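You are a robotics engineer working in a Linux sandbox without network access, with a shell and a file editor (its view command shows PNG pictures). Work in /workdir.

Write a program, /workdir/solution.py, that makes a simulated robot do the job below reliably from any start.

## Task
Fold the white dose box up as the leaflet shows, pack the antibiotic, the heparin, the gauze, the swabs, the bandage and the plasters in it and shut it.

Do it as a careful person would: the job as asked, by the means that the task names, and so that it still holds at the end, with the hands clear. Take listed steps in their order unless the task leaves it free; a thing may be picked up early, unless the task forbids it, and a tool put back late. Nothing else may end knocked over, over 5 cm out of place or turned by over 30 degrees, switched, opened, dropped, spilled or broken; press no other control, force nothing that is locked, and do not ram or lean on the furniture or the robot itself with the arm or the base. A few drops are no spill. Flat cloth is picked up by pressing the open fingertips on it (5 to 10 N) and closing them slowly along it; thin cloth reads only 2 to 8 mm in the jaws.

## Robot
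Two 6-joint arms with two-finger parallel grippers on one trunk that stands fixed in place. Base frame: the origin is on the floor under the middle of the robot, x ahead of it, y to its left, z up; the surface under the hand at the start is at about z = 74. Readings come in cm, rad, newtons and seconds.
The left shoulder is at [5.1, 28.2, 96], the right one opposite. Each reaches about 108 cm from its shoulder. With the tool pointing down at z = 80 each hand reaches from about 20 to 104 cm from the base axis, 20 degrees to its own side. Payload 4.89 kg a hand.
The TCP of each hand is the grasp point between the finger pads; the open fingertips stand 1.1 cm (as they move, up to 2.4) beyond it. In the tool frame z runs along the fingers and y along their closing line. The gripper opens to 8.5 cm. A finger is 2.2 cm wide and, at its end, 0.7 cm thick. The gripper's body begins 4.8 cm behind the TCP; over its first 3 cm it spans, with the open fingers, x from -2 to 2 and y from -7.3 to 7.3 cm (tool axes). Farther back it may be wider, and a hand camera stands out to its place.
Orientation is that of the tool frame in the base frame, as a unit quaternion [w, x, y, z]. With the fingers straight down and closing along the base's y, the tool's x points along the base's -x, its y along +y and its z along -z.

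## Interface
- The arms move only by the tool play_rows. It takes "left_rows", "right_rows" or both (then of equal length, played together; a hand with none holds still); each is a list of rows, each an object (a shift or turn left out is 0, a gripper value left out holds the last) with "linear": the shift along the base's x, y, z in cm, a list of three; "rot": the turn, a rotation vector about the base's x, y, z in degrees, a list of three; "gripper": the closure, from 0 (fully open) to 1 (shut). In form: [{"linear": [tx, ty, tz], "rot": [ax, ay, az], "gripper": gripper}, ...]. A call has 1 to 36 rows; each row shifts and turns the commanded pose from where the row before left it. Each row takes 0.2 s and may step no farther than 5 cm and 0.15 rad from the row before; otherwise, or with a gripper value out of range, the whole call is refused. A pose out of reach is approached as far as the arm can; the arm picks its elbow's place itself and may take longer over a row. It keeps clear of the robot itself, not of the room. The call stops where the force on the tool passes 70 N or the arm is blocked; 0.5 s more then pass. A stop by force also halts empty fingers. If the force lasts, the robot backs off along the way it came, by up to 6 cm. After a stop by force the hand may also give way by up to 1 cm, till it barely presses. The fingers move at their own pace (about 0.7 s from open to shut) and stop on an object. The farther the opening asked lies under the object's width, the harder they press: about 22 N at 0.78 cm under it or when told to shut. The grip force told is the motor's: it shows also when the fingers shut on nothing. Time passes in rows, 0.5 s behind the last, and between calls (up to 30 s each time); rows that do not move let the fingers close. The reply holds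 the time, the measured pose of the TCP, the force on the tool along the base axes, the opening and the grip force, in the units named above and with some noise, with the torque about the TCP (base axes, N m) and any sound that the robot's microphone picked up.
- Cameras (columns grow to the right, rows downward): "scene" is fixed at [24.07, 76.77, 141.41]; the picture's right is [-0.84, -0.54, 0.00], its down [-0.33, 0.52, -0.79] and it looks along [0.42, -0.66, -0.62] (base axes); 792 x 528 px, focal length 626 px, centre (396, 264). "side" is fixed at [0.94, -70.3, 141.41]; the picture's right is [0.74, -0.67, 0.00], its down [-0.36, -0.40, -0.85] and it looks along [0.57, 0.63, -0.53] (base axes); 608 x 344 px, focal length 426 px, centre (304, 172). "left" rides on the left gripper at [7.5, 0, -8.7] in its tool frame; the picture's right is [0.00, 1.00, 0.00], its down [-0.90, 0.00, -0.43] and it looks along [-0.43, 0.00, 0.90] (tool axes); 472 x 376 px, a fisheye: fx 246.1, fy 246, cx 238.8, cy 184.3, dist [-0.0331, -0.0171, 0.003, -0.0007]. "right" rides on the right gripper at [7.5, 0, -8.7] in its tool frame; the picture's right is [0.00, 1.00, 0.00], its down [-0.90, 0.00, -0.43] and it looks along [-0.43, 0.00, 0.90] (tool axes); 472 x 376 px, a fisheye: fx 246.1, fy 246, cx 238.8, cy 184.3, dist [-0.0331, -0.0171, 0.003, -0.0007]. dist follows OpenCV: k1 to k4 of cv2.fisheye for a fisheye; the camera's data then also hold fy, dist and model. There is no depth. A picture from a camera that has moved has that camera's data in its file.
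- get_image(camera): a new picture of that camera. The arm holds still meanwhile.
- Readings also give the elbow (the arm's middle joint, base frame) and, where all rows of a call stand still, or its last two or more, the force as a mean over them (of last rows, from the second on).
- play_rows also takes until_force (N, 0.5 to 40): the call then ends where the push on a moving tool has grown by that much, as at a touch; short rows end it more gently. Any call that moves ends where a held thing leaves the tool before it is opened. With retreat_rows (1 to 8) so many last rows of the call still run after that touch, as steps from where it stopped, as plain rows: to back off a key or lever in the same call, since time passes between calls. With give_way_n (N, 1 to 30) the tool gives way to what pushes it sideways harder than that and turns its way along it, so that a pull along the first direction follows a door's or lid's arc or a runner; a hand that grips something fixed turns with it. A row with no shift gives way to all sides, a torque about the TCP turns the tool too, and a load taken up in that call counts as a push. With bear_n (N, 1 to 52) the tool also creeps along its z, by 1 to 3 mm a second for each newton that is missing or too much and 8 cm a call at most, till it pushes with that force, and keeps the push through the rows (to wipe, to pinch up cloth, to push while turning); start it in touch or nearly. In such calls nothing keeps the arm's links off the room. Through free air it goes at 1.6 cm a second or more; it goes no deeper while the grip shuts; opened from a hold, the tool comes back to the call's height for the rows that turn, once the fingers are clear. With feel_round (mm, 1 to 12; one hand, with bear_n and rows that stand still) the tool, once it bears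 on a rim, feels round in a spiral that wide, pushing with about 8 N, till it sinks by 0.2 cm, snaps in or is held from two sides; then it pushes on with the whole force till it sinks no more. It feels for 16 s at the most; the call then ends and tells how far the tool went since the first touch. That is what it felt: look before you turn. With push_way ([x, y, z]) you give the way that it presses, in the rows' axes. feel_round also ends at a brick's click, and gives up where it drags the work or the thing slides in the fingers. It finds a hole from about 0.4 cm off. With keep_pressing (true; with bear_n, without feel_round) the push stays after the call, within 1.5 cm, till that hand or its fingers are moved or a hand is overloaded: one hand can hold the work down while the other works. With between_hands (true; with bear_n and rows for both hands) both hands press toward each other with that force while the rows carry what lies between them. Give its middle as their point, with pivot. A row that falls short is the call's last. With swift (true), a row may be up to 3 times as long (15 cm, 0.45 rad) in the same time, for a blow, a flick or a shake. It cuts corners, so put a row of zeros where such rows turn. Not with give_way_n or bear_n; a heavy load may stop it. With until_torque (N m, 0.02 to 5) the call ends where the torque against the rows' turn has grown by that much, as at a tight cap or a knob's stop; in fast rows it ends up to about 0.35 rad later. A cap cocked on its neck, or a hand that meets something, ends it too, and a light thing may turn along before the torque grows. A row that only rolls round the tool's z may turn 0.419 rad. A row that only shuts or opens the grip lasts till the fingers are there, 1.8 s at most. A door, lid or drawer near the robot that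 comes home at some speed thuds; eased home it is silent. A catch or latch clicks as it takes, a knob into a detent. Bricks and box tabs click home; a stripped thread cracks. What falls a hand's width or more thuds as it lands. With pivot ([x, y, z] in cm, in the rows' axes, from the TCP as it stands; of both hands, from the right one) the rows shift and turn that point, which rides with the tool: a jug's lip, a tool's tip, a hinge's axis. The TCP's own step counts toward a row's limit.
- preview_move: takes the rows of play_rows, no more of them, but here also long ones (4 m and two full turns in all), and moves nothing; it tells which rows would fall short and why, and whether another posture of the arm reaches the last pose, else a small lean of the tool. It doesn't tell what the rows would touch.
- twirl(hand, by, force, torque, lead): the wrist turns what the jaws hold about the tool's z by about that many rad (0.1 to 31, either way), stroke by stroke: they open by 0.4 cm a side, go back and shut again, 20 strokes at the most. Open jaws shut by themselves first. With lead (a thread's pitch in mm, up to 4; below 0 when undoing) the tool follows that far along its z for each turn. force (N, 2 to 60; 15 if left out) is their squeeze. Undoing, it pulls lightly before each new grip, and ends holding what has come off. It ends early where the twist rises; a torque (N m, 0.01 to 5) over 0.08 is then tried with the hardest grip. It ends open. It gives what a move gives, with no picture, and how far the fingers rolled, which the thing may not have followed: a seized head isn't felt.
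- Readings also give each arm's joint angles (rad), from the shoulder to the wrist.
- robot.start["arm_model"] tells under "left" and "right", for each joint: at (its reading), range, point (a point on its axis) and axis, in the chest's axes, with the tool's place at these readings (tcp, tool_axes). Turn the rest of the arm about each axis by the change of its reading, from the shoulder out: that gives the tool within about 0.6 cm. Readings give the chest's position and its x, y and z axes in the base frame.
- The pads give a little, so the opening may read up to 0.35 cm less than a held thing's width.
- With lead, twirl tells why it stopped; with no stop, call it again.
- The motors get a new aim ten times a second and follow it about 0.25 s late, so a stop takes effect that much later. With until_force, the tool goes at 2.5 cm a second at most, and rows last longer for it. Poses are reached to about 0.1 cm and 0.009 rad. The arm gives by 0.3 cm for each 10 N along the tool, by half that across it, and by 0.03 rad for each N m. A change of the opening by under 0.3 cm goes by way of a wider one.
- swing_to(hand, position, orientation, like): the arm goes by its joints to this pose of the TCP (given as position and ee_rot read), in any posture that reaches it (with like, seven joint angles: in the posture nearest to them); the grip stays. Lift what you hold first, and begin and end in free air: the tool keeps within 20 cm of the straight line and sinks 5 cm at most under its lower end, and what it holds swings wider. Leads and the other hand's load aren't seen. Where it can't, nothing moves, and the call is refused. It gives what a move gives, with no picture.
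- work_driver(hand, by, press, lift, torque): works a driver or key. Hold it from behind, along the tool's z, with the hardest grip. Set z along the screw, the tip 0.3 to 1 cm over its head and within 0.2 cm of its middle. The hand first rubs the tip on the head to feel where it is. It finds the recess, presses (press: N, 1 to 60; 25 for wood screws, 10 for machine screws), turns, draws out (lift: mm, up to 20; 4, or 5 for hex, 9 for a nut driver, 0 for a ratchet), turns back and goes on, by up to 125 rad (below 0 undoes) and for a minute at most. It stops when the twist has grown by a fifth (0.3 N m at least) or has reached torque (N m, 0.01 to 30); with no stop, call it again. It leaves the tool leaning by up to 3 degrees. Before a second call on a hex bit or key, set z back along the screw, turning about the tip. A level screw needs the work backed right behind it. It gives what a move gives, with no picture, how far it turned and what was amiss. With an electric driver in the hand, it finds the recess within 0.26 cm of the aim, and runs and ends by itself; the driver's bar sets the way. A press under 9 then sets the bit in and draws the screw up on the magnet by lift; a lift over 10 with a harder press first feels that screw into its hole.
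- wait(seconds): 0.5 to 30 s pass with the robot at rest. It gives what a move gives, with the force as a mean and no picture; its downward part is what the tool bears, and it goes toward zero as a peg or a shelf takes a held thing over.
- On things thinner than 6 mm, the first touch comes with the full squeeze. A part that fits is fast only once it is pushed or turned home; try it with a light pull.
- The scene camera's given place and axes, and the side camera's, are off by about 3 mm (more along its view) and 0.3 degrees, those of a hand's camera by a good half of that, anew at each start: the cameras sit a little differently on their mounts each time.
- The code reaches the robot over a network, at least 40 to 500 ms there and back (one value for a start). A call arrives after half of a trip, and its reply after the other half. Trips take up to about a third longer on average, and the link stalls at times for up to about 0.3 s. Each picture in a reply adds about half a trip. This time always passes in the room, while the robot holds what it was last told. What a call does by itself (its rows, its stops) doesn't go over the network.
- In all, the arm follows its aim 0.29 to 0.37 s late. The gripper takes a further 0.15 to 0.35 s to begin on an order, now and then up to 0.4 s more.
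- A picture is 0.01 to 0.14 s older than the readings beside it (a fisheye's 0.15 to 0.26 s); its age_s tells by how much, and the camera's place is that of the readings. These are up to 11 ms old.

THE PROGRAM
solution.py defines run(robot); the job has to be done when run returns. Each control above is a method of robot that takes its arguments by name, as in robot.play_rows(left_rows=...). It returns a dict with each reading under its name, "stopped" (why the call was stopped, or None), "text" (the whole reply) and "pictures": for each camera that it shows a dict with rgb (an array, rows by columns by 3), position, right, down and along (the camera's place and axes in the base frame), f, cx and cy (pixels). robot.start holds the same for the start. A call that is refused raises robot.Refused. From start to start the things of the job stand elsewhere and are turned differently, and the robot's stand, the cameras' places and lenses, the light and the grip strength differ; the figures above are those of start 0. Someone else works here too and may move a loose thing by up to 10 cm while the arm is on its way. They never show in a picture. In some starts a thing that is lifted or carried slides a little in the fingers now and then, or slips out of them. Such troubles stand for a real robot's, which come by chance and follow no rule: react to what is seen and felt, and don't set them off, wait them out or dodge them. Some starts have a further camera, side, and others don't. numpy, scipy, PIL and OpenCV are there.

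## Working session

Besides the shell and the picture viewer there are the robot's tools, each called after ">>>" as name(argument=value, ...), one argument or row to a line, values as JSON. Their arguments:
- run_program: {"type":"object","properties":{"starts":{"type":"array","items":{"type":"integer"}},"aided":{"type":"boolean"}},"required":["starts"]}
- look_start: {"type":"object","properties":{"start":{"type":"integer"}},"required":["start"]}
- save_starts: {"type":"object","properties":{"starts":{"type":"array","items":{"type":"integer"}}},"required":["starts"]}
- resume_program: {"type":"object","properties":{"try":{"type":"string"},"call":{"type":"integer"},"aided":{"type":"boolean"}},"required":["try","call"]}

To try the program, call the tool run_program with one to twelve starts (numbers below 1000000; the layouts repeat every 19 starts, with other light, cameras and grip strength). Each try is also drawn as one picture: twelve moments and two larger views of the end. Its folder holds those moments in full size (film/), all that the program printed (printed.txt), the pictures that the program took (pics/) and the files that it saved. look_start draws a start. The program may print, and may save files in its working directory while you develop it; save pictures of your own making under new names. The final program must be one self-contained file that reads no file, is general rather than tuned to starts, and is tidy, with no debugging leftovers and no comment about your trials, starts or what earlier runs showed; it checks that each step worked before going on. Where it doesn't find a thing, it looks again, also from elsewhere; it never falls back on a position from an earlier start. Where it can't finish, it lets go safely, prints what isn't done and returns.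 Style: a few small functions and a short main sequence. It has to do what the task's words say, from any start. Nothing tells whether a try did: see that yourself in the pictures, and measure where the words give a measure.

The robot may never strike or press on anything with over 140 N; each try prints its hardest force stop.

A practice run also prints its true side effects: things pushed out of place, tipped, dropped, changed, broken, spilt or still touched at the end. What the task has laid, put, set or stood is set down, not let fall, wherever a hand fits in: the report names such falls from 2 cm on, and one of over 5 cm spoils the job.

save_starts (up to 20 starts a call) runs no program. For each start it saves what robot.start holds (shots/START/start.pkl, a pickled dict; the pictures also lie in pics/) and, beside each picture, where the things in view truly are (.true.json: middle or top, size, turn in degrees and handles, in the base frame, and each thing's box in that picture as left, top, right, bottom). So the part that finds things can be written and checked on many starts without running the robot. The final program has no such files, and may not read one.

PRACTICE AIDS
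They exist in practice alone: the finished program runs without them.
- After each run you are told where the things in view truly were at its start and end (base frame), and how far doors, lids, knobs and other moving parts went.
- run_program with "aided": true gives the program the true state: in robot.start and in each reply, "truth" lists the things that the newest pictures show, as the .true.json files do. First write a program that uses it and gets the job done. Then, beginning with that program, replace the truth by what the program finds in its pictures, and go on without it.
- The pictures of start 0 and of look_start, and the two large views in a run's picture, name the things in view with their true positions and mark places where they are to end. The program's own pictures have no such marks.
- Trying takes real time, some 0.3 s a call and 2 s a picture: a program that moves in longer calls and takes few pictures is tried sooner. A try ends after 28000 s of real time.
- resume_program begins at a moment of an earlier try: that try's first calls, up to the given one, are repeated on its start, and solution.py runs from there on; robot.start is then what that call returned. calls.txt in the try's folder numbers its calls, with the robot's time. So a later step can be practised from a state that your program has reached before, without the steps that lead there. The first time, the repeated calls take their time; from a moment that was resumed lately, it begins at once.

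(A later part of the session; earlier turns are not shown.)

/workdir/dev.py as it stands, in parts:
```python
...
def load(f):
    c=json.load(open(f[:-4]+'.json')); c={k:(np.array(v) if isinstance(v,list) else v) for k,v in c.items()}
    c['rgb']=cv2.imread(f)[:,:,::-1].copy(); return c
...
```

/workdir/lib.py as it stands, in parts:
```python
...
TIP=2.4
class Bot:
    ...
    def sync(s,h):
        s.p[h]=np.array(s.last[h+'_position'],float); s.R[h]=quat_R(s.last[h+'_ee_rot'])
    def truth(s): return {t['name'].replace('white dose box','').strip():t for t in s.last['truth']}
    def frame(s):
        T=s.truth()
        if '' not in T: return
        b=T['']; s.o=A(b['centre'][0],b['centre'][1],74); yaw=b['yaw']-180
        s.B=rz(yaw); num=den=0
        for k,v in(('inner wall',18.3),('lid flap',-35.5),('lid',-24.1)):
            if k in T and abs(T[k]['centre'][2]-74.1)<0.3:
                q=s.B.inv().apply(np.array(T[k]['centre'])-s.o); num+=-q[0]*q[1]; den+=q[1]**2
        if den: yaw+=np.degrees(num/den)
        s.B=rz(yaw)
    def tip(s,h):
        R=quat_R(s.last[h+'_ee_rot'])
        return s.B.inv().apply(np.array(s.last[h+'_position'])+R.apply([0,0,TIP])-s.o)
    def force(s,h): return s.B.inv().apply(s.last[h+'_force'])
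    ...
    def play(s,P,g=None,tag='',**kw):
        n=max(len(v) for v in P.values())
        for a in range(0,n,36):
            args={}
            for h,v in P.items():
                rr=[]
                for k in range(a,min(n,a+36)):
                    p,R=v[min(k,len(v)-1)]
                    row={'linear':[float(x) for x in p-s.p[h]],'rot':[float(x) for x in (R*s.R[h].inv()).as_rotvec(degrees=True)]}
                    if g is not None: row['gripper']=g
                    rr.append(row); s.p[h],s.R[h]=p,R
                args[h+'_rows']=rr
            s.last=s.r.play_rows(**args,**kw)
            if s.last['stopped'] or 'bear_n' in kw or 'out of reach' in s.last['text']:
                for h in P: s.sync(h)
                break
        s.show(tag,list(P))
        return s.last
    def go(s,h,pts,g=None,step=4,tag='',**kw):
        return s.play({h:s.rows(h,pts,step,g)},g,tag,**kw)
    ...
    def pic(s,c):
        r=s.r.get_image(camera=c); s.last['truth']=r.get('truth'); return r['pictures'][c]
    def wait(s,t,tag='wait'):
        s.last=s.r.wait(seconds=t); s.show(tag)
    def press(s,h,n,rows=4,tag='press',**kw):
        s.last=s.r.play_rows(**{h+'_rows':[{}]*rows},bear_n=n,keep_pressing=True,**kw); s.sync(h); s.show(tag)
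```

View /workdir/v/a.png

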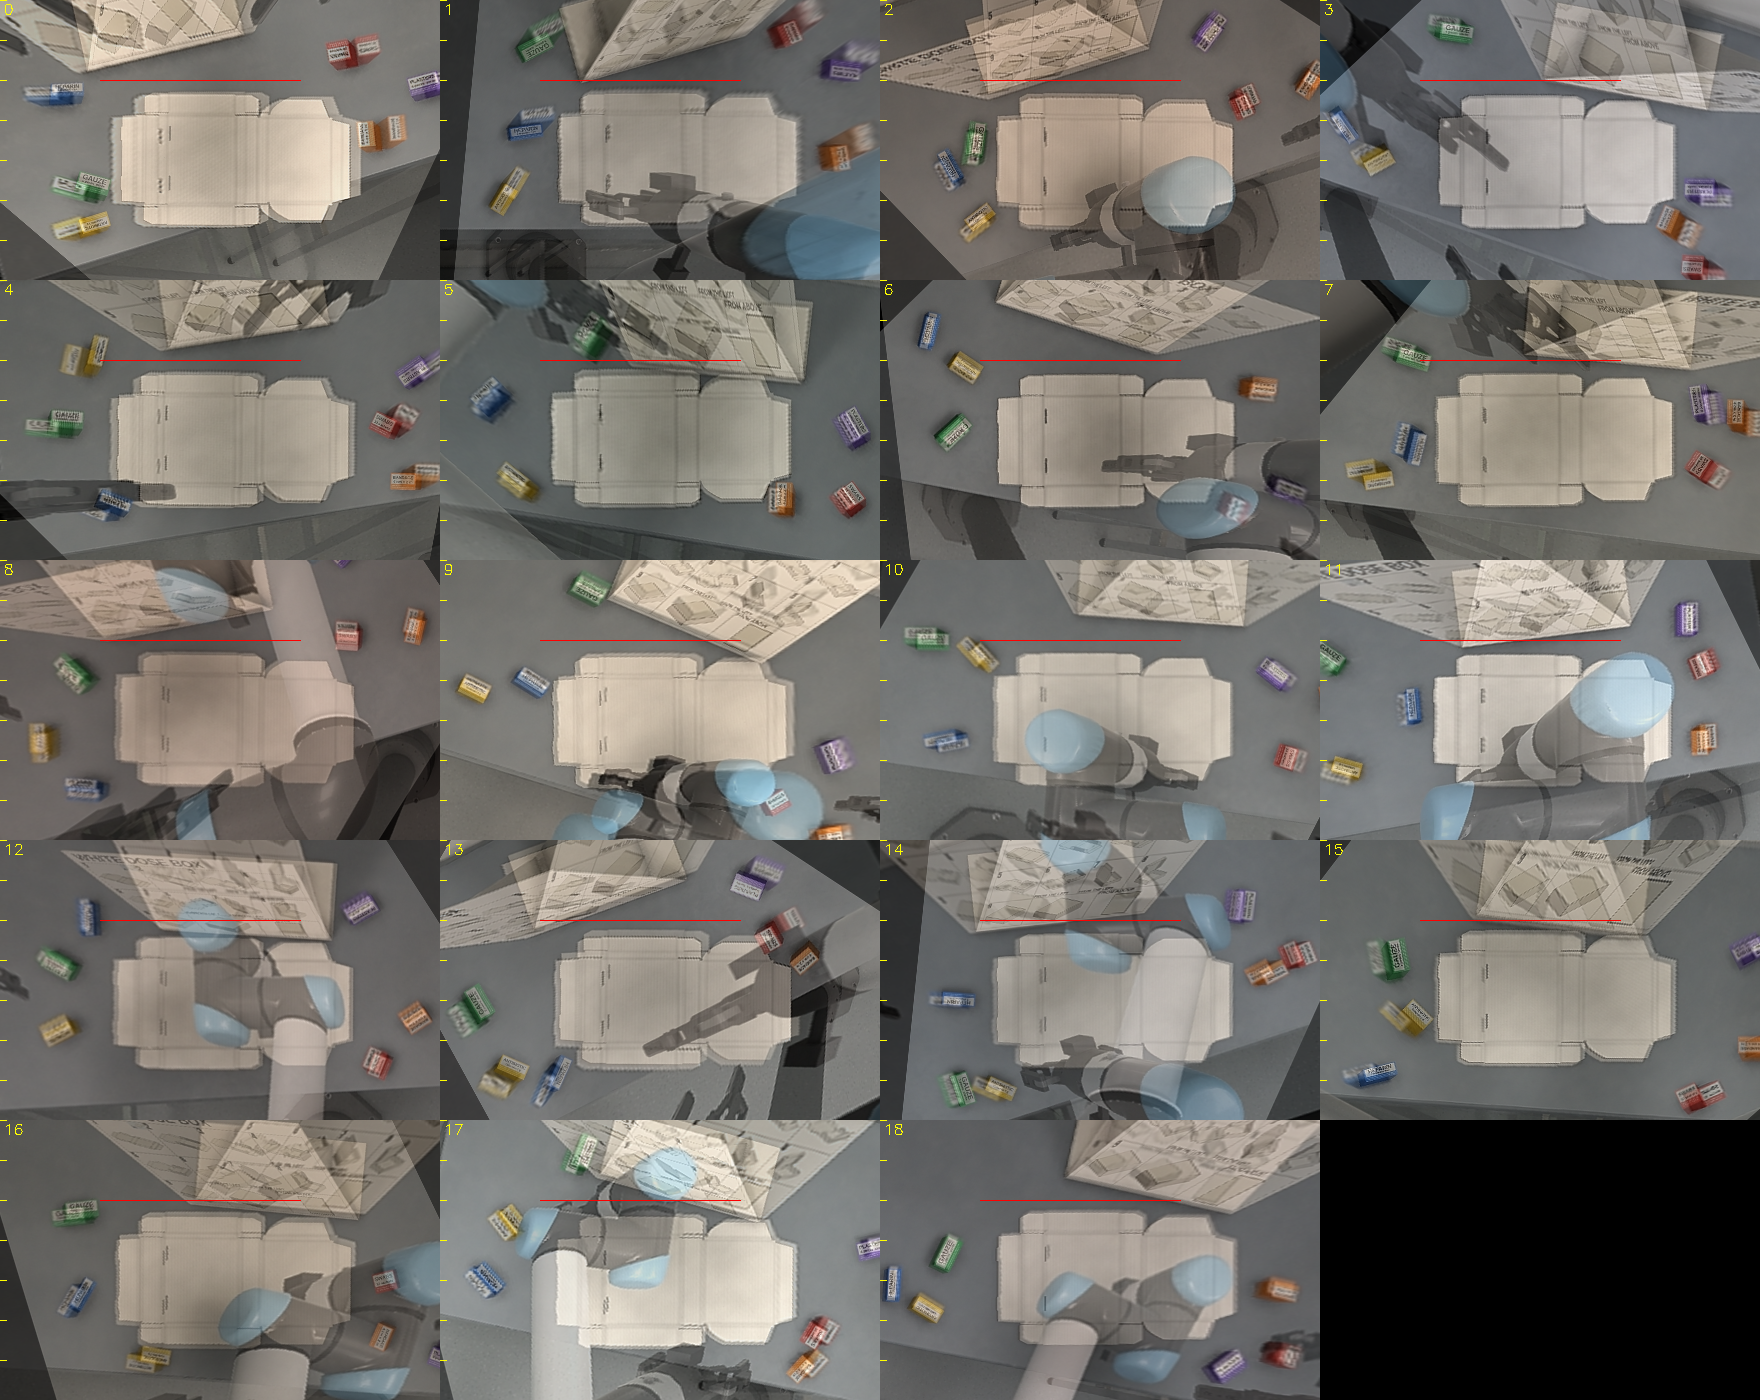

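```bash
cd /workdir
cat > kin.py <<'E'
import numpy as np, pickle
from scipy.spatial.transform import Rotation as Rot
M=pickle.load(open('/workdir/shots/0/start.pkl','rb'))['arm_model']
J=[0,1,3,4,5,6]
def rod(a,t):
    K=np.array([[0,-a[2],a[1]],[a[2],0,-a[0]],[-a[1],a[0],0]]); return np.eye(3)+np.sin(t)*K+(1-np.cos(t))*K@K
class Arm:
    def __init__(s,h):
        m=M[h]; s.h=h; s.q0=np.array(m['at'])[J]; s.P=np.array(m['point'])[J]+[0,0,96]; s.A=np.array(m['axis'])[J]; s.A/=np.linalg.norm(s.A,axis=1)[:,None]
        s.tcp=np.array(m['tcp'])+[0,0,96]; s.R0=np.diag([-1.,1,-1]); s.lim=np.array(m['range'])[J]; s.q=s.q0.copy()
    def fk(s,q):
        R=np.eye(3);t=np.zeros(3);P=[];A=[]
        for i in range(6):
            p=R@s.P[i]+t;a=R@s.A[i];P.append(p);A.append(a)
            r=rod(a,q[i]-s.q0[i]);R=r@R;t=r@(t-p)+p
        return R@s.tcp+t,R@s.R0,np.array(P),np.array(A)
    def ik(s,p,R,it=30):
        q=s.q.copy()
        for k in range(it):
            x,X,P,A=s.fk(q); E=R@X.T
            w=Rot.from_matrix(E).as_rotvec()
            e=np.r_[p-x,20*w]
            if np.linalg.norm(e)<0.01: break
            Jm=np.vstack([np.cross(A,x-P).T,20*A.T])
            d=np.linalg.solve(Jm.T@Jm+np.eye(6)*0.3,Jm.T@e); d*=min(1,0.3/np.abs(d).max())
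            q=np.clip(q+d,s.lim[:,0],s.lim[:,1])
        s.q=q; return np.linalg.norm(e)
    def caps(s,opening=0):
        x,X,P,A=s.fk(s.q); T=lambda *a: x+X@np.array(a,float)
        n=lambda v:v/np.linalg.norm(v)
        w1,w2,w3=P[3],P[4],P[5]; a1=n(w2-w1); a2=n(w3-w2); z=X[:,2]
        o=opening/2; dz=2.4-1.3*(opening/8.5)**2
        C=[('fore',P[2],w1,4.2),('upper',P[1],P[2]+a1*12.6,5.5),('w1',w1-a1*3,w2-a1*1,4.1),('w2',w2-a2*2,w3,4.1),('w3',w3-z*2.5,w3+z*8,4.1),
           ('body',T(0,0,-14),T(0,0,-10),4.1),('cam',T(7.5,0,-9.7),T(8.2,0,-11),2.3),('mount',T(3,0,-13),T(7.5,0,-11),1.2)]
        for sg in(1,-1):
            for ex in(0.7,-0.7): C+=[('pad',T(ex,sg*(o+0.35),dz-0.35),T(ex,sg*(o+0.35),dz-3.5),0.38)]
            C+=[('foll',T(0,sg*(o+0.6),dz-3.2),T(0,sg*(o+2.0),dz-5.3),1.1),('coup',T(0,sg*(o+2.0),dz-5.3),T(0,sg*(5.2+o*0.2),-6.6-o*0.5),1.1),('link',T(0,sg*(o+0.9),dz-5.2),T(0,sg*1.3,-7.7),1.4)]
        return C
def pts(C):
    P=[];r=[];N=[]
    for nme,a,b,rad in C:
        k=max(2,int(np.linalg.norm(b-a)/max(0.6,rad*0.5))+1)
        P+=list(np.linspace(a,b,k));r+=[rad]*k;N+=[nme]*k
    return np.array(P),np.array(r),N
def clearance(C1,C2):
    P,r,N=pts(C1);Q,q,K=pts(C2)
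    D=np.linalg.norm(P[:,None]-Q[None],axis=2)-r[:,None]-q[None]
    i,j=np.unravel_index(D.argmin(),D.shape); return round(D[i,j],1),N[i],K[j]
DOWN=Rot.from_quat([0,1,0,0])
def rx(a): return Rot.from_euler('x',a,degrees=True)
def ry(a): return Rot.from_euler('y',a,degrees=True)
def rz(a): return Rot.from_euler('z',a,degrees=True)
def put(arm,box,tip,R,path=True):
    B=rz(box[2]);Q=B*R*DOWN;p=np.array([box[0],box[1],74])+B.apply(tip)-Q.apply([0,0,2.4])
    x,X,_,_=arm.fk(arm.q);X=Rot.from_matrix(X);rv=(Q*X.inv()).as_rotvec()
    n=int(np.linalg.norm(rv)/0.4)+1
    for k in range(1,n+1): e=arm.ik(x+(p-x)*k/n,(Rot.from_rotvec(rv*k/n)*X).as_matrix(),30 if k==n else 5)
    return e
BOXES=[(63.8,9.6,-17),(55.3,5.8,0),(70.5,3.4,-19),(73.6,.2,19),(70.7,14.8,-9),(65.4,.4,9),(66,8.3,11),(63.9,-2.2,7),(65.5,6.3,-17),(74.4,13.1,17),(75.5,11,8),(73.7,.1,-10),(77,6.1,-3),(65.1,6.3,-27),(61.2,-1.8,-18),(70.1,15.9,4),(72.7,5.6,4),(61.7,4.3,12),(78,-2.9,11)]
E
python3 -c "
from kin import *
L=Arm('left');R=Arm('right');b=(63.8,9.6,-17.3)
put(L,b,(0,7,.43),rx(25))
for t in[(-12.16,-14.96,19.6),(-3.75,-14.89,19.56),(-3.57,-15.12,8.65),(-5.76,-15.02,14.38)]:
    print(put(R,b,t,rx(0)),clearance(L.caps(),R.caps()))
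print(put(R,b,(16.3,-5.08,6.2),ry(25)),R.q)
for i,b in enumerate(BOXES):
    o=[]
    for lean in(0,15,30):
        L=Arm('left');R=Arm('right')
        e1=put(L,b,(18.2,6,0),rx(-lean));e2=put(R,b,(18.2,-6,0),rx(lean))
        o+=[f'{L.q[2]:.2f}' if e1<.1 else '--  ',f'{R.q[2]:.2f} |' if e2<.1 else '--   |']
    print(i,b,*o)
"
```

```text
1.9409810191188596e-05 (np.float64(1.1), 'w2', 'coup')
0.006285846404735899 (np.float64(4.3), 'w2', 'coup')
2.0784471959430616e-05 (np.float64(3.4), 'w2', 'coup')
0.0011243415373840954 (np.float64(2.1), 'w2', 'coup')
0.6911949891599299 [0.28911152 1.41425078 0.03491    1.06601259 1.33293981 0.54670381]
0 (63.8, 9.6, -17) 0.96 0.93 | 0.99 1.17 | 0.98 1.34 |
1 (55.3, 5.8, 0) 1.39 1.16 | 1.49 1.31 | 1.55 1.42 |
2 (70.5, 3.4, -19) 0.18 0.77 | 0.28 1.03 | 0.28 1.20 |
3 (73.6, 0.2, 19) 0.66 --   | 0.93 --   | 1.10 --   |
4 (70.7, 14.8, -9) 0.75 --   | 0.79 0.44 | 0.79 0.74 |
5 (65.4, 0.4, 9) 0.97 0.70 | 1.15 0.83 | 1.27 0.90 |
6 (66, 8.3, 11) 1.11 0.12 | 1.25 0.48 | 1.35 0.63 |
7 (63.9, -2.2, 7) 0.96 0.89 | 1.14 0.99 | 1.26 1.06 |
8 (65.5, 6.3, -17) 0.80 0.94 | 0.84 1.16 | 0.84 1.32 |
9 (74.4, 13.1, 17) 0.82 --   | 1.00 --   | 1.12 --   |
10 (75.5, 11, 8) 0.55 --   | 0.74 --   | 0.86 --   |
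11 (73.7, 0.1, -10) --   0.42 | --   0.72 | --   0.89 |
12 (77, 6.1, -3) --   --   | --   --   | 0.28 0.11 |
13 (65.1, 6.3, -27) 0.74 1.11 | 0.72 1.34 | 0.65 1.51 |
14 (61.2, -1.8, -18) 0.80 1.29 | 0.87 1.46 | 0.91 1.59 |
15 (70.1, 15.9, 4) 0.93 --   | 1.03 --   | 1.09 --   |
16 (72.7, 5.6, 4) 0.57 --   | 0.76 --   | 0.88 0.39 |
17 (61.7, 4.3, 12) 1.24 0.76 | 1.39 0.88 | 1.50 0.96 |
18 (78, -2.9, 11) --   --   | 0.24 --   | 0.59 --   |
```

```bash
cd /workdir; python3 - <<'E'
s=open('lib.py').read()
a=s.index("    def frame(s):"); b=s.index("    def tip(s,h):")
s=s[:a]+'''    def frame(s):
        T=s.truth()
        if '' not in T: return
        b=T['']; s.o=A(b['centre'][0],b['centre'][1],74); yaw=b['yaw']-180
        s.B=rz(yaw); num=0;den=30.
        for k,m in(('inner wall',(0,15.65)),('wall top',(0,14.95)),('lid flap',(0,-33.25)),('lid',(0,-14.95)),('front wall',(0,9.65)),('back wall',(0,-9.65)),('left side',(11.15,0)),('right side',(-11.15,0))):
            if k in T:
                q=s.B.inv().apply(np.array(T[k]['pivot'])-s.o)
                if m[0]==0: num+=-q[0]*q[1]; den+=q[1]**2
                else: num+=q[0]*q[1]; den+=q[0]**2
        s.B=rz(yaw+np.clip(np.degrees(num/den),-.5,.5))
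'''+s[b:]
s=s.replace("if g is not None: row['gripper']=g","if g is not None: row['gripper']=float(g[min(k,len(g)-1)]) if hasattr(g,'__len__') else g")
s=s.replace("""s.last['truth']=r.get('truth'); return""","""s.last['truth']=r.get('truth'); pickle.dump((c,{k:v for k,v in r.items() if k!='pictures'},{k:v for k,v in s.last.items() if k!='pictures'},r['pictures'][c]),open(f'pic_{s.last["t"]:06.1f}_{c}.pkl','wb')); return""")
open('lib.py','w').write(s)
E
cat > steps.py <<'E'
UP=A(0,0,1)
def G(o): return float(np.clip(1-o/8.5,0,1))
def pin(b,h,u,v,lean=35,n=40):
    R=rx(-lean if h=='left' else lean)
    b.go(h,[(A(u,v,12),R),(A(u,v,0.9),R)],g=1,tag='to pin')
    b.press(h,n,8,push_way=[0,0,-1])
def unpin(b,h,to=None):
    R=b.B.inv()*b.R[h]*DOWN.inv()
    b.go(h,[(b.tip(h)+A(0,0,1),R),(b.tip(h)+A(0,0,14),R)],tag='unpin')
def pry(b,h,hinge,out,r,R,half,n,top=35,low=0.0):
    """friction lift"""
    at=lambda a,d=0:(hinge+out*(r*np.cos(np.radians(a))+half+d)+UP*(r*np.sin(np.radians(a))+low-0.1),R)
    p=at(0,0.6)[0]
    b.go(h,[(p+UP*10,R),(p+UP*1,R),(p+UP*0.2,R),(p-UP*0.25,R)],g=1,tag='beside')
    w=list(b.B.apply(-out))
    b.go(h,[(at(0,-n*0.03)[0]-UP*0.25,R)]*1,step=0.25,tag='edge')
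    b.play({h:[(b.p[h],b.R[h])]*5},bear_n=n,push_way=w,keep_pressing=True,tag='bear')
    p0=b.B.inv().apply(b.p[h]+b.R[h].apply([0,0,TIP])-b.o)-at(0)[0]
    angs=np.linspace(0,top,13)[1:]
    b.go(h,[(at(a)[0]+p0,R) for a in angs],bear_n=n,push_way=w,tag='pry')
    b.go(h,[(b.tip(h)+out*0.8-UP*0.5,R),(p+UP*0.5,R)],step=1,tag='let go')
def side(b,h,sg,v,lean=15,most=160,hold=4):
    R=rx(-lean if h=='left' else lean); out=A(sg,0,0); hinge=A(sg*11.15,v,0)
    pry(b,h,hinge,out,5.35,R,1.1,20,low=0.1)
    P=[(hinge+out*(5.35*np.cos(a)+1.1)+UP*max(0.5,5.35*np.sin(a)-1.3),R) for a in np.radians(np.linspace(20,90,10))]
    P+=[(hinge+out*(4*np.cos(a)+0.15*np.sin(a)+1.1)+UP*(0.25+4*np.sin(a)-0.15*np.cos(a)),R) for a in np.radians(np.linspace(90,most,10))]
    b.go(h,P,tag='over'); b.wait(hold)
    b.go(h,P[:9:-3]+[(hinge+out*2+UP*4.5,R),(hinge+out*3+UP*9,R)],tag='released')
def ear(b,h,su,sv,lean=15,gap=1.8,hold=3):
    R=rx(-lean if h=='left' else lean)*rz(-90 if h=='left' else 90); o=5.0; H=A(su*11.15,sv*9.35,3.0)
    at=lambda a:(H+A(su*(-4*np.sin(np.radians(a))+o/2+0.35),sv*4*np.cos(np.radians(a)),0),R)
    b.go(h,[(at(-35)[0]+UP*7,R),at(-35)],g=G(o),tag='beside ear')
    b.go(h,[at(a) for a in np.linspace(-35,135,14)],tag='sweep')
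    end=H+A(su*(0.15-gap/2),-sv*3.8,0)
    p=at(135)[0]; n=6
    b.go(h,[(p+(end-p)*k/n,R) for k in range(1,n+1)],g=[G(o+(gap-o)*k/n) for k in range(1,n+1)],tag='pinch')
    b.wait(hold)
    b.go(h,[(end+UP*4,R),(end+UP*8,R)],step=2,tag='off')
def front(b,u=0):
    h='left';R=rx(0);out=A(0,1,0);hinge=A(u,9.65,0)
    pry(b,h,hinge,out,11.2,R,0.65,10,top=32)
    o=4.6; sh=o/2+0.65
    P=[(hinge+out*(11.2*np.cos(a)+sh)+UP*max(0.6,11.2*np.sin(a)-1.5),R) for a in np.radians(np.linspace(10,90,14))]
    b.go(h,P,g=G(o),tag='wall up')
    C=A(u,9.4,5.45)
    P=[(C+out*(4*np.cos(a)+sh)+UP*(4*np.sin(a)+0.2),R) for a in np.radians(np.linspace(90,170,8))]
    b.go(h,P,tag='over')
    b.pic('right')
    b.go(h,[(A(u,9.9-o/2,5.2),R),(A(u,9.9-o/2,3.5),R)],step=0.5,tag='down')
    b.go(h,[(A(u,9.9-o/2,1.2),R)],step=0.5,tag='down')
    for o1,o2 in((4.6,3),(3,1.8),(1.8,0)):
        oo=np.linspace(o1,o2,5)[1:]
        b.go(h,[(A(u,9.8-max(x,1.0)/2,1.2),R) for x in oo],g=[G(x) for x in oo],tag='pinch')
    b.wait(1)
    b.go(h,[(A(u,9.3,1.2),R)]*3,g=G(3),tag='open')
    b.go(h,[(A(u,9.3,12),R)],tag='up')
E
cat > exp.py <<'E'
def run(robot):
    b=Bot(robot)
    pin(b,'right',0,-5)
    side(b,'left',1,6); b.frame()
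    side(b,'left',-1,6); b.frame()
    b.pic('left')
    ear(b,'left',-1,1); ear(b,'left',1,1); b.frame()
    b.pic('left');b.pic('scene')
    front(b)
    b.pic('left');b.pic('scene')
E
cat lib.py steps.py exp.py > solution.py
```

```text
(no output)
```

>>> run_program(
  starts=[0],
  aided=true,
)

```text
start 0: the program ran to its end; ended at 118 s after 49 calls; force stops 0; side effects: dose box is still touched; picture: runs/008_start0/film.png
truly, at the start (base frame, cm): white dose box middle [63.8, 9.6, 74.1], turned 163.0 degrees; antibiotic middle [55.8, 41.5, 75.1], turned 90.0 degrees; white dose box inside top [63.8, 9.4, 74.3], turned 163.0 degrees; heparin middle [88.8, 38.4, 75.0], turned -105.0 degrees; gauze middle [65.1, 38.9, 75.0], turned -122.0 degrees; swabs middle [77.2, -33.1, 75.1], turned 83.0 degrees; bandage middle [56.0, -33.6, 75.2], turned -12.0 degrees; plasters middle [64.1, -50.2, 74.9], turned -92.0 degrees; white dose box right front ear middle [54.3, 25.4, 74.1], turned to -0.0 degrees (shut 90.0, open 0.0); white dose box wall top middle [68.4, 24.2, 74.1], turned to -0.0 degrees (shut 90.0, open 0.0); white dose box front wall middle [67.5, 21.3, 74.1], turned to -0.0 degrees (shut 90.0, open 0.0); white dose box inner wall middle [69.3, 27.0, 74.1], turned to -0.0 degrees (shut 90.0, open 0.0); white dose box lid middle [56.6, -13.5, 74.1], turned to 0.0 degrees (shut 90.0, open 0.0); white dose box lid flap middle [53.2, -24.3, 74.1], turned to 0.0 degrees (shut 90.0, open 0.0); white dose box right lid wing middle [44.3, -10.0, 74.1], turned to 0.0 degrees (shut 90.0, open 0.0); white dose box right side middle [50.7, 13.7, 74.1], turned to 0.0 degrees (shut 90.0, open 0.0)
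truly, at the end (base frame, cm): white dose box middle [64.2, 9.5, 74.1], turned 162.0 degrees; antibiotic middle [55.8, 41.5, 75.1], turned 90.0 degrees; white dose box inside top [64.2, 9.3, 74.3], turned 162.0 degrees; heparin middle [88.8, 38.4, 75.0], turned -105.0 degrees; gauze middle [65.1, 38.9, 75.0], turned -122.0 degrees; swabs middle [77.2, -33.1, 75.1], turned 83.0 degrees; bandage middle [56.0, -33.6, 75.2], turned -12.0 degrees; plasters middle [64.1, -50.2, 74.9], turned -92.0 degrees; white dose box back wall middle [60.5, -2.2, 74.2], turned to 0.4 degrees (shut 90.0, open 0.0); white dose box left side middle [75.2, 6.0, 76.8], turned to 83.5 degrees (shut 90.0, open 0.0); white dose box left back ear middle [72.9, -5.7, 76.6], turned to -28.6 degrees (shut 90.0, open 0.0); white dose box left front ear middle [75.1, 15.5, 77.1], turned to 95.4 degrees (shut 90.0, open 0.0); white dose box front wall middle [68.0, 21.2, 74.2], turned to 0.5 degrees (shut 90.0, open 0.0); white dose box right back ear middle [47.4, 2.0, 74.4], turned to 0.2 degrees (shut 90.0, open 0.0); white dose box wall top middle [68.9, 24.1, 74.2], turned to -0.2 degrees (shut 90.0, open 0.0); white dose box right side middle [51.1, 13.7, 74.4], turned to 5.2 degrees (shut 90.0, open 0.0)
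truly, parts that move: white dose box right front ear turns from 90 (shut) to 0 (open) degrees: -0 at the start, -0 to -0 on the way, 0 at the end; white dose box wall top turns from 90 (shut) to 0 (open) degrees: -0 at the start, -0.2 to 0.4 on the way, -0.2 at the end; white dose box front wall turns from 90 (shut) to 0 (open) degrees: -0 at the start, -0 to 0.5 on the way, 0.5 at the end; white dose box inner wall turns from 90 (shut) to 0 (open) degrees: -0 at the start, -0.2 to -0 on the way, -0.2 at the end; white dose box lid turns from 90 (shut) to 0 (open) degrees: 0 at the start, -0.4 to 0 on the way, -0.4 at the end; white dose box lid flap turns from 90 (shut) to 0 (open) degrees: 0 at the start, 0 to 0 on the way, 0 at the end; white dose box right lid wing turns from 90 (shut) to 0 (open) degrees: 0 at the start, 0 to 0 on the way, 0 at the end; white dose box right side turns from 90 (shut) to 0 (open) degrees: 0 at the start, 0 to 22.5 on the way, 5.2 at the end
lfe': 164.1, 'ls': 84.3, 'lbe': -28.6, 'rs': 5.2}
[81.1 w167] wait l:[10.86  5.32  3.17] F[-0.7 -0.3  0.6] o1.82 r:[ 0.09 -5.06  0.41] F[ 2.6 -2.1 40.3] o0.0 |  | box [64.3, 9.5, 74.1] 162.0 0 {'lfe': 164.3, 'ls': 84.3, 'lbe': -28.6, 'rs': 5.2}
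[82.7 w171] off l:[10.85  5.42 11.1 ] F[0.5 0.2 0.2] o1.79 |  | box [64.3, 9.5, 74.1] 162.0 0 {'lfe': 95.5, 'ls': 83.5, 'lbe': -28.6, 'rs': 5.2}
[87.4 w182] beside l:[ 0.57 21.92 -0.01] F[-1.9 -1.9  2.9] o0.0 |  | box [64.3, 9.5, 74.1] 162.0 0 {'ls': 83.5, 'lbe': -28.6, 'lfe': 95.4}
[89.1 w185] edge l:[ 0.57 21.29  0.01] F[-0.4  4.9  3. ] o0.0 |  | box [64.3, 9.5, 74.1] 162.0 0 {'ls': 83.5, 'lbe': -28.6, 'lfe': 95.4}
[90.9 w191] bear l:[ 0.58 21.22  0.02] F[-3.7  9.8  3.6] o0.0 |  | box [64.3, 9.5, 74.1] 162.0 0 {'ls': 83.5, 'lbe': -28.6, 'lfe': 95.4}
[94.1 w199] pry l:[ 0.6  19.08  5.79] F[-0.4  0.3 -1. ] o0.0 |  | box [64.3, 9.5, 74.1] 162.0 0 {'ls': 83.5, 'lfe': 95.4, 'lbe': -28.6}
[96.3 w203] let go l:[ 0.07 22.01  0.36] F[ 1.   0.  -0.2] o0.0 |  | box [64.3, 9.5, 74.1] 162.0 0 {'ls': 83.5, 'lbe': -28.6, 'rs': 5.2}
[100.0 w211] wall up l:[ 0.13 12.63  9.65] F[ 0.1 -0.1  0.1] o4.62 |  | box [64.3, 9.5, 74.1] 162.0 0 {'lfe': 95.4, 'ls': 83.5, 'lbe': -28.6}
[102.5 w216] over l:[-0.07  8.4   6.27] F[-0.1  0.2 -0.2] o4.62 |  | box [64.3, 9.5, 74.1] 162.0 0 {'lfe': 95.4, 'ls': 83.5, 'lbe': -28.6}
[104.9 w222] down l:[0.05 7.64 3.5 ] F[-0.1 -0.7 -0.2] o4.62 |  | box [64.3, 9.5, 74.1] 162.0 0 {'lfe': 95.4, 'ls': 83.5, 'lbe': -28.6}
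[106.8 w225] down l:[0.05 7.54 1.25] F[ 0.7 -0.1  0.2] o4.62 |  | box [64.3, 9.5, 74.1] 162.0 0 {'lfe': 95.4, 'ls': 83.5, 'lbe': -28.6}
[108.4 w228] pinch l:[0.07 8.32 1.26] F[ 0.8 -0.8 -0.7] o3.05 |  | box [64.3, 9.5, 74.1] 162.0 0 {'lfe': 95.4, 'ls': 83.5, 'lbe': -28.6}
[110.8 w232] pinch l:[0.06 8.88 1.18] F[-0.2 -0.2 -0.4] o1.78 |  | box [64.2, 9.5, 74.1] 162.0 0 {'lfe': 95.4, 'ls': 83.5, 'lbe': -28.6}
[113.1 w235] pinch l:[0.05 9.29 1.15] F[0.2 0.3 1. ] o0.0 |  | box [64.2, 9.5, 74.1] 162.0 0 {'lfe': 95.4, 'ls': 83.5, 'lbe': -28.6}
[114.7 w239] wait l:[0.05 9.3  1.15] F[-0.   0.4 -0.9] o0.0 r:[ 0.08 -5.03  0.39] F[ 2.1 -1.  39.9] o0.0 |  | box [64.2, 9.5, 74.1] 162.0 0 {'lfe': 95.4, 'ls': 83.5, 'lbe': -28.6}
[116.6 w241] open l:[0.07 9.35 1.2 ] F[-0.1 -0.1 -0.8] o2.99 |  | box [64.2, 9.5, 74.1] 162.0 0 {'lfe': 95.4, 'ls': 83.5, 'lbe': -28.6}
[118.0 w243] up l:[ 0.08  9.42 11.99] F[-0.3 -0.1  0.3] o2.99 |  | box [64.2, 9.5, 74.1] 162.0 0 {'ls': 83.5, 'lbe': -28.6, 'lfe': 95.4, 'rs': 5.2}
```

```bash
cd /workdir; cat $(ls -d runs/*/ | tail -1)printed.txt | head -38
```

```text
[3.0 w2] to pin r:[ 0.14 -5.09  0.81] F[-0.  -0.6  0.1] o0.0 |  | box [63.8, 9.6, 74.1] 163.0 0 {}
[5.5 w5] press l:[-7.48 13.9  30.49] F[-0.5  0.6  0. ] o8.5 r:[ 0.15 -5.06  0.4 ] F[-7.9 -4.  40.3] o0.0 |  | box [63.8, 9.6, 74.1] 163.0 0 {}
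[9.2 w10] beside l:[18.15  6.02  0.09] F[-1.4  0.5  3.8] o0.02 |  | box [63.9, 9.6, 74.1] 163.0 0 {}
[11.1 w13] edge l:[17.53  6.11  0.11] F[17.4  1.1  2.4] o0.02 |  | box [63.8, 9.6, 74.1] 163.0 0 {}
[12.9 w16] bear l:[17.45  6.15  0.12] F[18.1  3.7  2.3] o0.02 |  | box [63.8, 9.6, 74.1] 163.0 0 {}
[16.2 w21] pry l:[16.38  6.19  3.12] F[12.3  4.6  3.1] o0.02 |  | box [63.7, 9.7, 74.1] 163.0 0 {'ls': 34.2}
[18.7 w25] let go l:[17.67  5.86  0.15] F[-0.4 -0.4  0.2] o0.02 |  | box [63.7, 9.7, 74.1] 163.0 0 {'ls': 9.4}
[23.6 w33] over l:[8.79 5.8  2.44] F[14.6 -2.7 14.5] o0.02 |  | box [63.7, 9.7, 74.1] 164.0 0 {'lfe': -22.9, 'ls': 145.9, 'lbe': -22.9}
[28.2 w43] wait l:[8.48 5.82 1.86] F[ 9.6 -1.   6.8] o0.02 r:[ 0.07 -4.96  0.43] F[-9.2 -1.4 39.8] o0.0 |  | box [63.7, 9.7, 74.1] 164.0 0 {'lfe': -59.6, 'ls': 155.3, 'lbe': -59.5}
[30.4 w49] released l:[13.67  5.89  8.67] F[-0.   0.8 -0.7] o0.02 |  | box [63.7, 9.7, 74.1] 164.0 0 {'lfe': -28.7, 'ls': 88.6, 'lbe': -28.7}
[34.1 w62] beside l:[-18.57   5.86   0.09] F[-5.3 -0.8 21.8] o0.02 |  | box [63.7, 9.7, 74.1] 164.0 0 {'ls': 88.6, 'lbe': -28.7}
[35.9 w65] edge l:[-17.68   5.81   0.1 ] F[-15.3   0.9  24.7] o0.02 |  | box [63.7, 9.7, 74.1] 164.0 0 {'ls': 88.6, 'lbe': -28.7}
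[37.7 w69] bear l:[-17.54   5.8    0.09] F[-19.   -0.6  25.6] o0.02 |  | box [63.7, 9.7, 74.1] 164.0 0 {'ls': 88.6, 'lbe': -28.7}
[41.0 w78] pry l:[-16.27   5.92   2.24] F[-16.6   6.7   0.9] o0.02 |  | box [64.3, 9.5, 74.1] 162.0 0 {'rs': 22.5, 'ls': 88.5, 'lbe': -28.7}
[42.4 w81] let go l:[-17.56   5.85   0.69] F[-0.4  0.3  0.1] o0.02 |  | box [64.3, 9.5, 74.1] 162.0 0 {'rs': 5.1, 'ls': 88.5, 'lbe': -28.7}
[47.3 w93] over l:[-7.95  5.83  1.92] F[0.4 0.2 0.6] o0.02 |  | box [64.3, 9.5, 74.1] 162.0 0 {'rs': 5.1, 'ls': 88.5, 'lbe': -28.7}
[52.1 w104] wait l:[-7.93  5.83  1.93] F[-1.   0.5 -0.1] o0.02 r:[ 0.67 -5.1   0.41] F[ 4.2 -2.3 40.6] o0.0 |  | box [64.3, 9.5, 74.1] 162.0 0 {'rs': 5.1, 'ls': 88.5, 'lbe': -28.7}
[54.3 w107] released l:[-13.67   5.76   9.16] F[-0.7  1.2 -0.5] o0.02 |  | box [64.3, 9.5, 74.1] 162.0 0 {'rs': 5.1, 'ls': 88.5, 'lbe': -28.7}
[58.2 w117] beside ear l:[-15.75  12.43   3.29] F[ 0.1  0.6 -0.1] o4.99 |  | box [64.3, 9.5, 74.1] 162.0 0 {'ls': 88.5, 'lbe': -28.7, 'rs': 5.2}
[61.8 w125] sweep l:[-10.6    6.36   3.15] F[-0.6  0.5  0.4] o4.99 |  | box [64.3, 9.5, 74.1] 162.0 0 {'rs': 5.2, 'ls': 88.5, 'lbe': -28.7}
[63.9 w132] pinch l:[-9.91  5.39  3.19] F[-0.4  0.1 -0.7] o1.85 |  | box [64.3, 9.5, 74.1] 162.0 0 {'rs': 5.2, 'ls': 88.5, 'lbe': -28.7}
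[67.5 w140] wait l:[-9.92  5.4   3.2 ] F[ 0.3 -0.2  0.4] o1.85 r:[ 0.11 -5.07  0.41] F[ 3.8 -2.6 40.5] o0.0 |  | box [64.3, 9.5, 74.1] 162.0 0 {'rs': 5.2, 'ls': 88.5, 'lbe': -28.7}
[69.1 w142] off l:[-9.94  5.44 11.16] F[ 1.1 -0.3 -0.5] o1.85 |  | box [64.3, 9.5, 74.1] 162.0 0 {'ls': 88.5, 'lbe': -28.7, 'rs': 5.2}
[71.8 w147] beside ear l:[16.86 12.37  3.78] F[-1.4 -0.6 13.9] o5.41 |  | box [64.3, 9.5, 74.1] 162.0 0 {'lfe': -27.5, 'ls': 80.0, 'lbe': -28.7, 'rs': 5.2}
[75.4 w156] sweep l:[11.71  6.42  3.16] F[-0.5 -0.5  1.2] o4.99 |  | box [64.3, 9.5, 74.1] 162.0 0 {'lfe': 150.3, 'ls': 84.2, 'lbe': -28.6, 'rs': 5.2}
[77.5 w161] pinch l:[10.86  5.34  3.16] F[-0.2  1.   0. ] o1.82 |  | box [64.3, 9.5, 74.1] 162.0 0 {'lfe': 164.1, 'ls': 84.3, 'lbe': -28.6, 'rs': 5.2}
[81.1 w167] wait l:[10.86  5.32  3.17] F[-0.7 -0.3  0.6] o1.82 r:[ 0.09 -5.06  0.41] F[ 2.6 -2.1 40.3] o0.0 |  | box [64.3, 9.5, 74.1] 162.0 0 {'lfe': 164.3, 'ls': 84.3, 'lbe': -28.6, 'rs': 5.2}
[82.7 w171] off l:[10.85  5.42 11.1 ] F[0.5 0.2 0.2] o1.79 |  | box [64.3, 9.5, 74.1] 162.0 0 {'lfe': 95.5, 'ls': 83.5, 'lbe': -28.6, 'rs': 5.2}
[87.4 w182] beside l:[ 0.57 21.92 -0.01] F[-1.9 -1.9  2.9] o0.0 |  | box [64.3, 9.5, 74.1] 162.0 0 {'ls': 83.5, 'lbe': -28.6, 'lfe': 95.4}
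[89.1 w185] edge l:[ 0.57 21.29  0.01] F[-0.4  4.9  3. ] o0.0 |  | box [64.3, 9.5, 74.1] 162.0 0 {'ls': 83.5, 'lbe': -28.6, 'lfe': 95.4}
[90.9 w191] bear l:[ 0.58 21.22  0.02] F[-3.7  9.8  3.6] o0.0 |  | box [64.3, 9.5, 74.1] 162.0 0 {'ls': 83.5, 'lbe': -28.6, 'lfe': 95.4}
[94.1 w199] pry l:[ 0.6  19.08  5.79] F[-0.4  0.3 -1. ] o0.0 |  | box [64.3, 9.5, 74.1] 162.0 0 {'ls': 83.5, 'lfe': 95.4, 'lbe': -28.6}
[96.3 w203] let go l:[ 0.07 22.01  0.36] F[ 1.   0.  -0.2] o0.0 |  | box [64.3, 9.5, 74.1] 162.0 0 {'ls': 83.5, 'lbe': -28.6, 'rs': 5.2}
[100.0 w211] wall up l:[ 0.13 12.63  9.65] F[ 0.1 -0.1  0.1] o4.62 |  | box [64.3, 9.5, 74.1] 162.0 0 {'lfe': 95.4, 'ls': 83.5, 'lbe': -28.6}
[102.5 w216] over l:[-0.07  8.4   6.27] F[-0.1  0.2 -0.2] o4.62 |  | box [64.3, 9.5, 74.1] 162.0 0 {'lfe': 95.4, 'ls': 83.5, 'lbe': -28.6}
[104.9 w222] down l:[0.05 7.64 3.5 ] F[-0.1 -0.7 -0.2] o4.62 |  | box [64.3, 9.5, 74.1] 162.0 0 {'lfe': 95.4, 'ls': 83.5, 'lbe': -28.6}
[106.8 w225] down l:[0.05 7.54 1.25] F[ 0.7 -0.1  0.2] o4.62 |  | box [64.3, 9.5, 74.1] 162.0 0 {'lfe': 95.4, 'ls': 83.5, 'lbe': -28.6}
[108.4 w228] pinch l:[0.07 8.32 1.26] F[ 0.8 -0.8 -0.7] o3.05 |  | box [64.3, 9.5, 74.1] 162.0 0 {'lfe': 95.4, 'ls': 83.5, 'lbe': -28.6}
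```

```bash
cd /workdir
python3 - <<'E'
s=open('steps.py').read()
a=s.index("def unpin"); b=s.index("def ear(")
s=s[:a]+'''def unpin(b,h,z=14):
    R=b.B.inv()*b.R[h]*DOWN.inv()
    b.go(h,[(b.tip(h)+A(0,0,2.5),R),(b.tip(h)+A(0,0,z),R)],tag='unpin'); b.sync(h)
def pry(b,h,hinge,out,r,R,n,top=48,low=0.0):
    """friction lift"""
    at=lambda a,d=0:(hinge+out*(r*np.cos(np.radians(a))+1.1+d)+UP*(r*np.sin(np.radians(a))+low-0.1),R)
    p=at(0,0.6)[0]
    b.go(h,[(p+UP*10,R),(p+UP*1,R),(p+UP*0.2,R),(p-UP*0.25,R)],g=1,tag='beside')
    d=-n*0.036
    for k in range(3):
        b.go(h,[(at(0,d)[0]-UP*0.25,R)]*(3 if k==0 else 3),step=0.3,tag='edge')
        f=b.force(h)@out
        if abs(f-n)<0.2*n: break
        d-=(n-f)*0.036
    b.go(h,[at(a,d) for a in np.linspace(0,top,13)[1:]]+[at(top,d)]*2,tag='pry')
    b.go(h,[at(top,0.8),at(top/2,0.8),(p+UP*0.6,R)],step=1.5,tag='let go')
def side(b,h,sg,v,lean=15,most=140,holds=(10,)):
    R=rx(-lean if h=='left' else lean); out=A(sg,0,0); hinge=A(sg*11.15,v,0)
    pry(b,h,hinge,out,5.35,R,20,low=0.1)
    P=[(hinge+out*(5.35*np.cos(a)+1.1)+UP*max(0.4,5.35*np.sin(a)-1.4),R) for a in np.radians(np.linspace(18,90,10))]
    P+=[(hinge+out*(4*np.cos(a)+0.15*np.sin(a)+1.1)+UP*(0.25+4*np.sin(a)-0.15*np.cos(a)),R) for a in np.radians(np.linspace(90,most,7))]
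    for k,t in enumerate(holds):
        b.go(h,P[8 if k else 0:],tag='over'); b.wait(t)
        b.go(h,P[:9:-3]+[(hinge+out*3.5+UP*4.,R)],tag='released')
    b.go(h,[(hinge+out*3.5+UP*9,R)],tag='up')
'''+s[b:]
s=s.replace("pry(b,h,hinge,out,11.2,R,0.65,10,top=32)","pry(b,h,hinge,out,11.2,rz(-90),12,top=35)\n    b.go(h,[(A(u,23,6),rz(-90)),(A(u,24,6),R)],tag='turn')")
s=s.replace("at(-35)[0]+UP*7,R),at(-35)]","at(-45)[0]+UP*7,R),at(-45)]").replace("np.linspace(-35,135,14)","np.linspace(-45,135,14)").replace("gap=1.8,hold=3","gap=1.8,hold=1")
open('steps.py','w').write(s)
E
cat > exp.py <<'E'
def run(robot):
    b=Bot(robot)
    pin(b,'right',0,-5)
    side(b,'left',1,6,holds=(2,5,10,20) if b.o[1]>9 else (10,)); b.frame()
    side(b,'left',-1,6); b.frame()
    b.pic('left')
    ear(b,'left',-1,1); ear(b,'left',1,1); b.frame()
    b.pic('left');b.pic('scene')
    front(b)
    b.pic('left');b.pic('scene')
E
cat lib.py steps.py exp.py > solution.py
cat > last.sh <<'E'
#!/bin/bash
# usage: last.sh N [from] [to] : compact log of the Nth last run
d=$(ls -d runs/*/ | tail -$1 | head -1); echo $d
sed -n "${2:-1},${3:-999}p" ${d}printed.txt | sed -E "s/ +/ /g; s/\[ /[/g; s/\| \| box \[([0-9.]+), ([-0-9.]+), [0-9.]+\] ([-0-9.]+) /| \1 \2 \3 /; s/'//g; s/ w[0-9]+\]/]/"
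E
chmod +x last.sh
```

```text
(no output)
```

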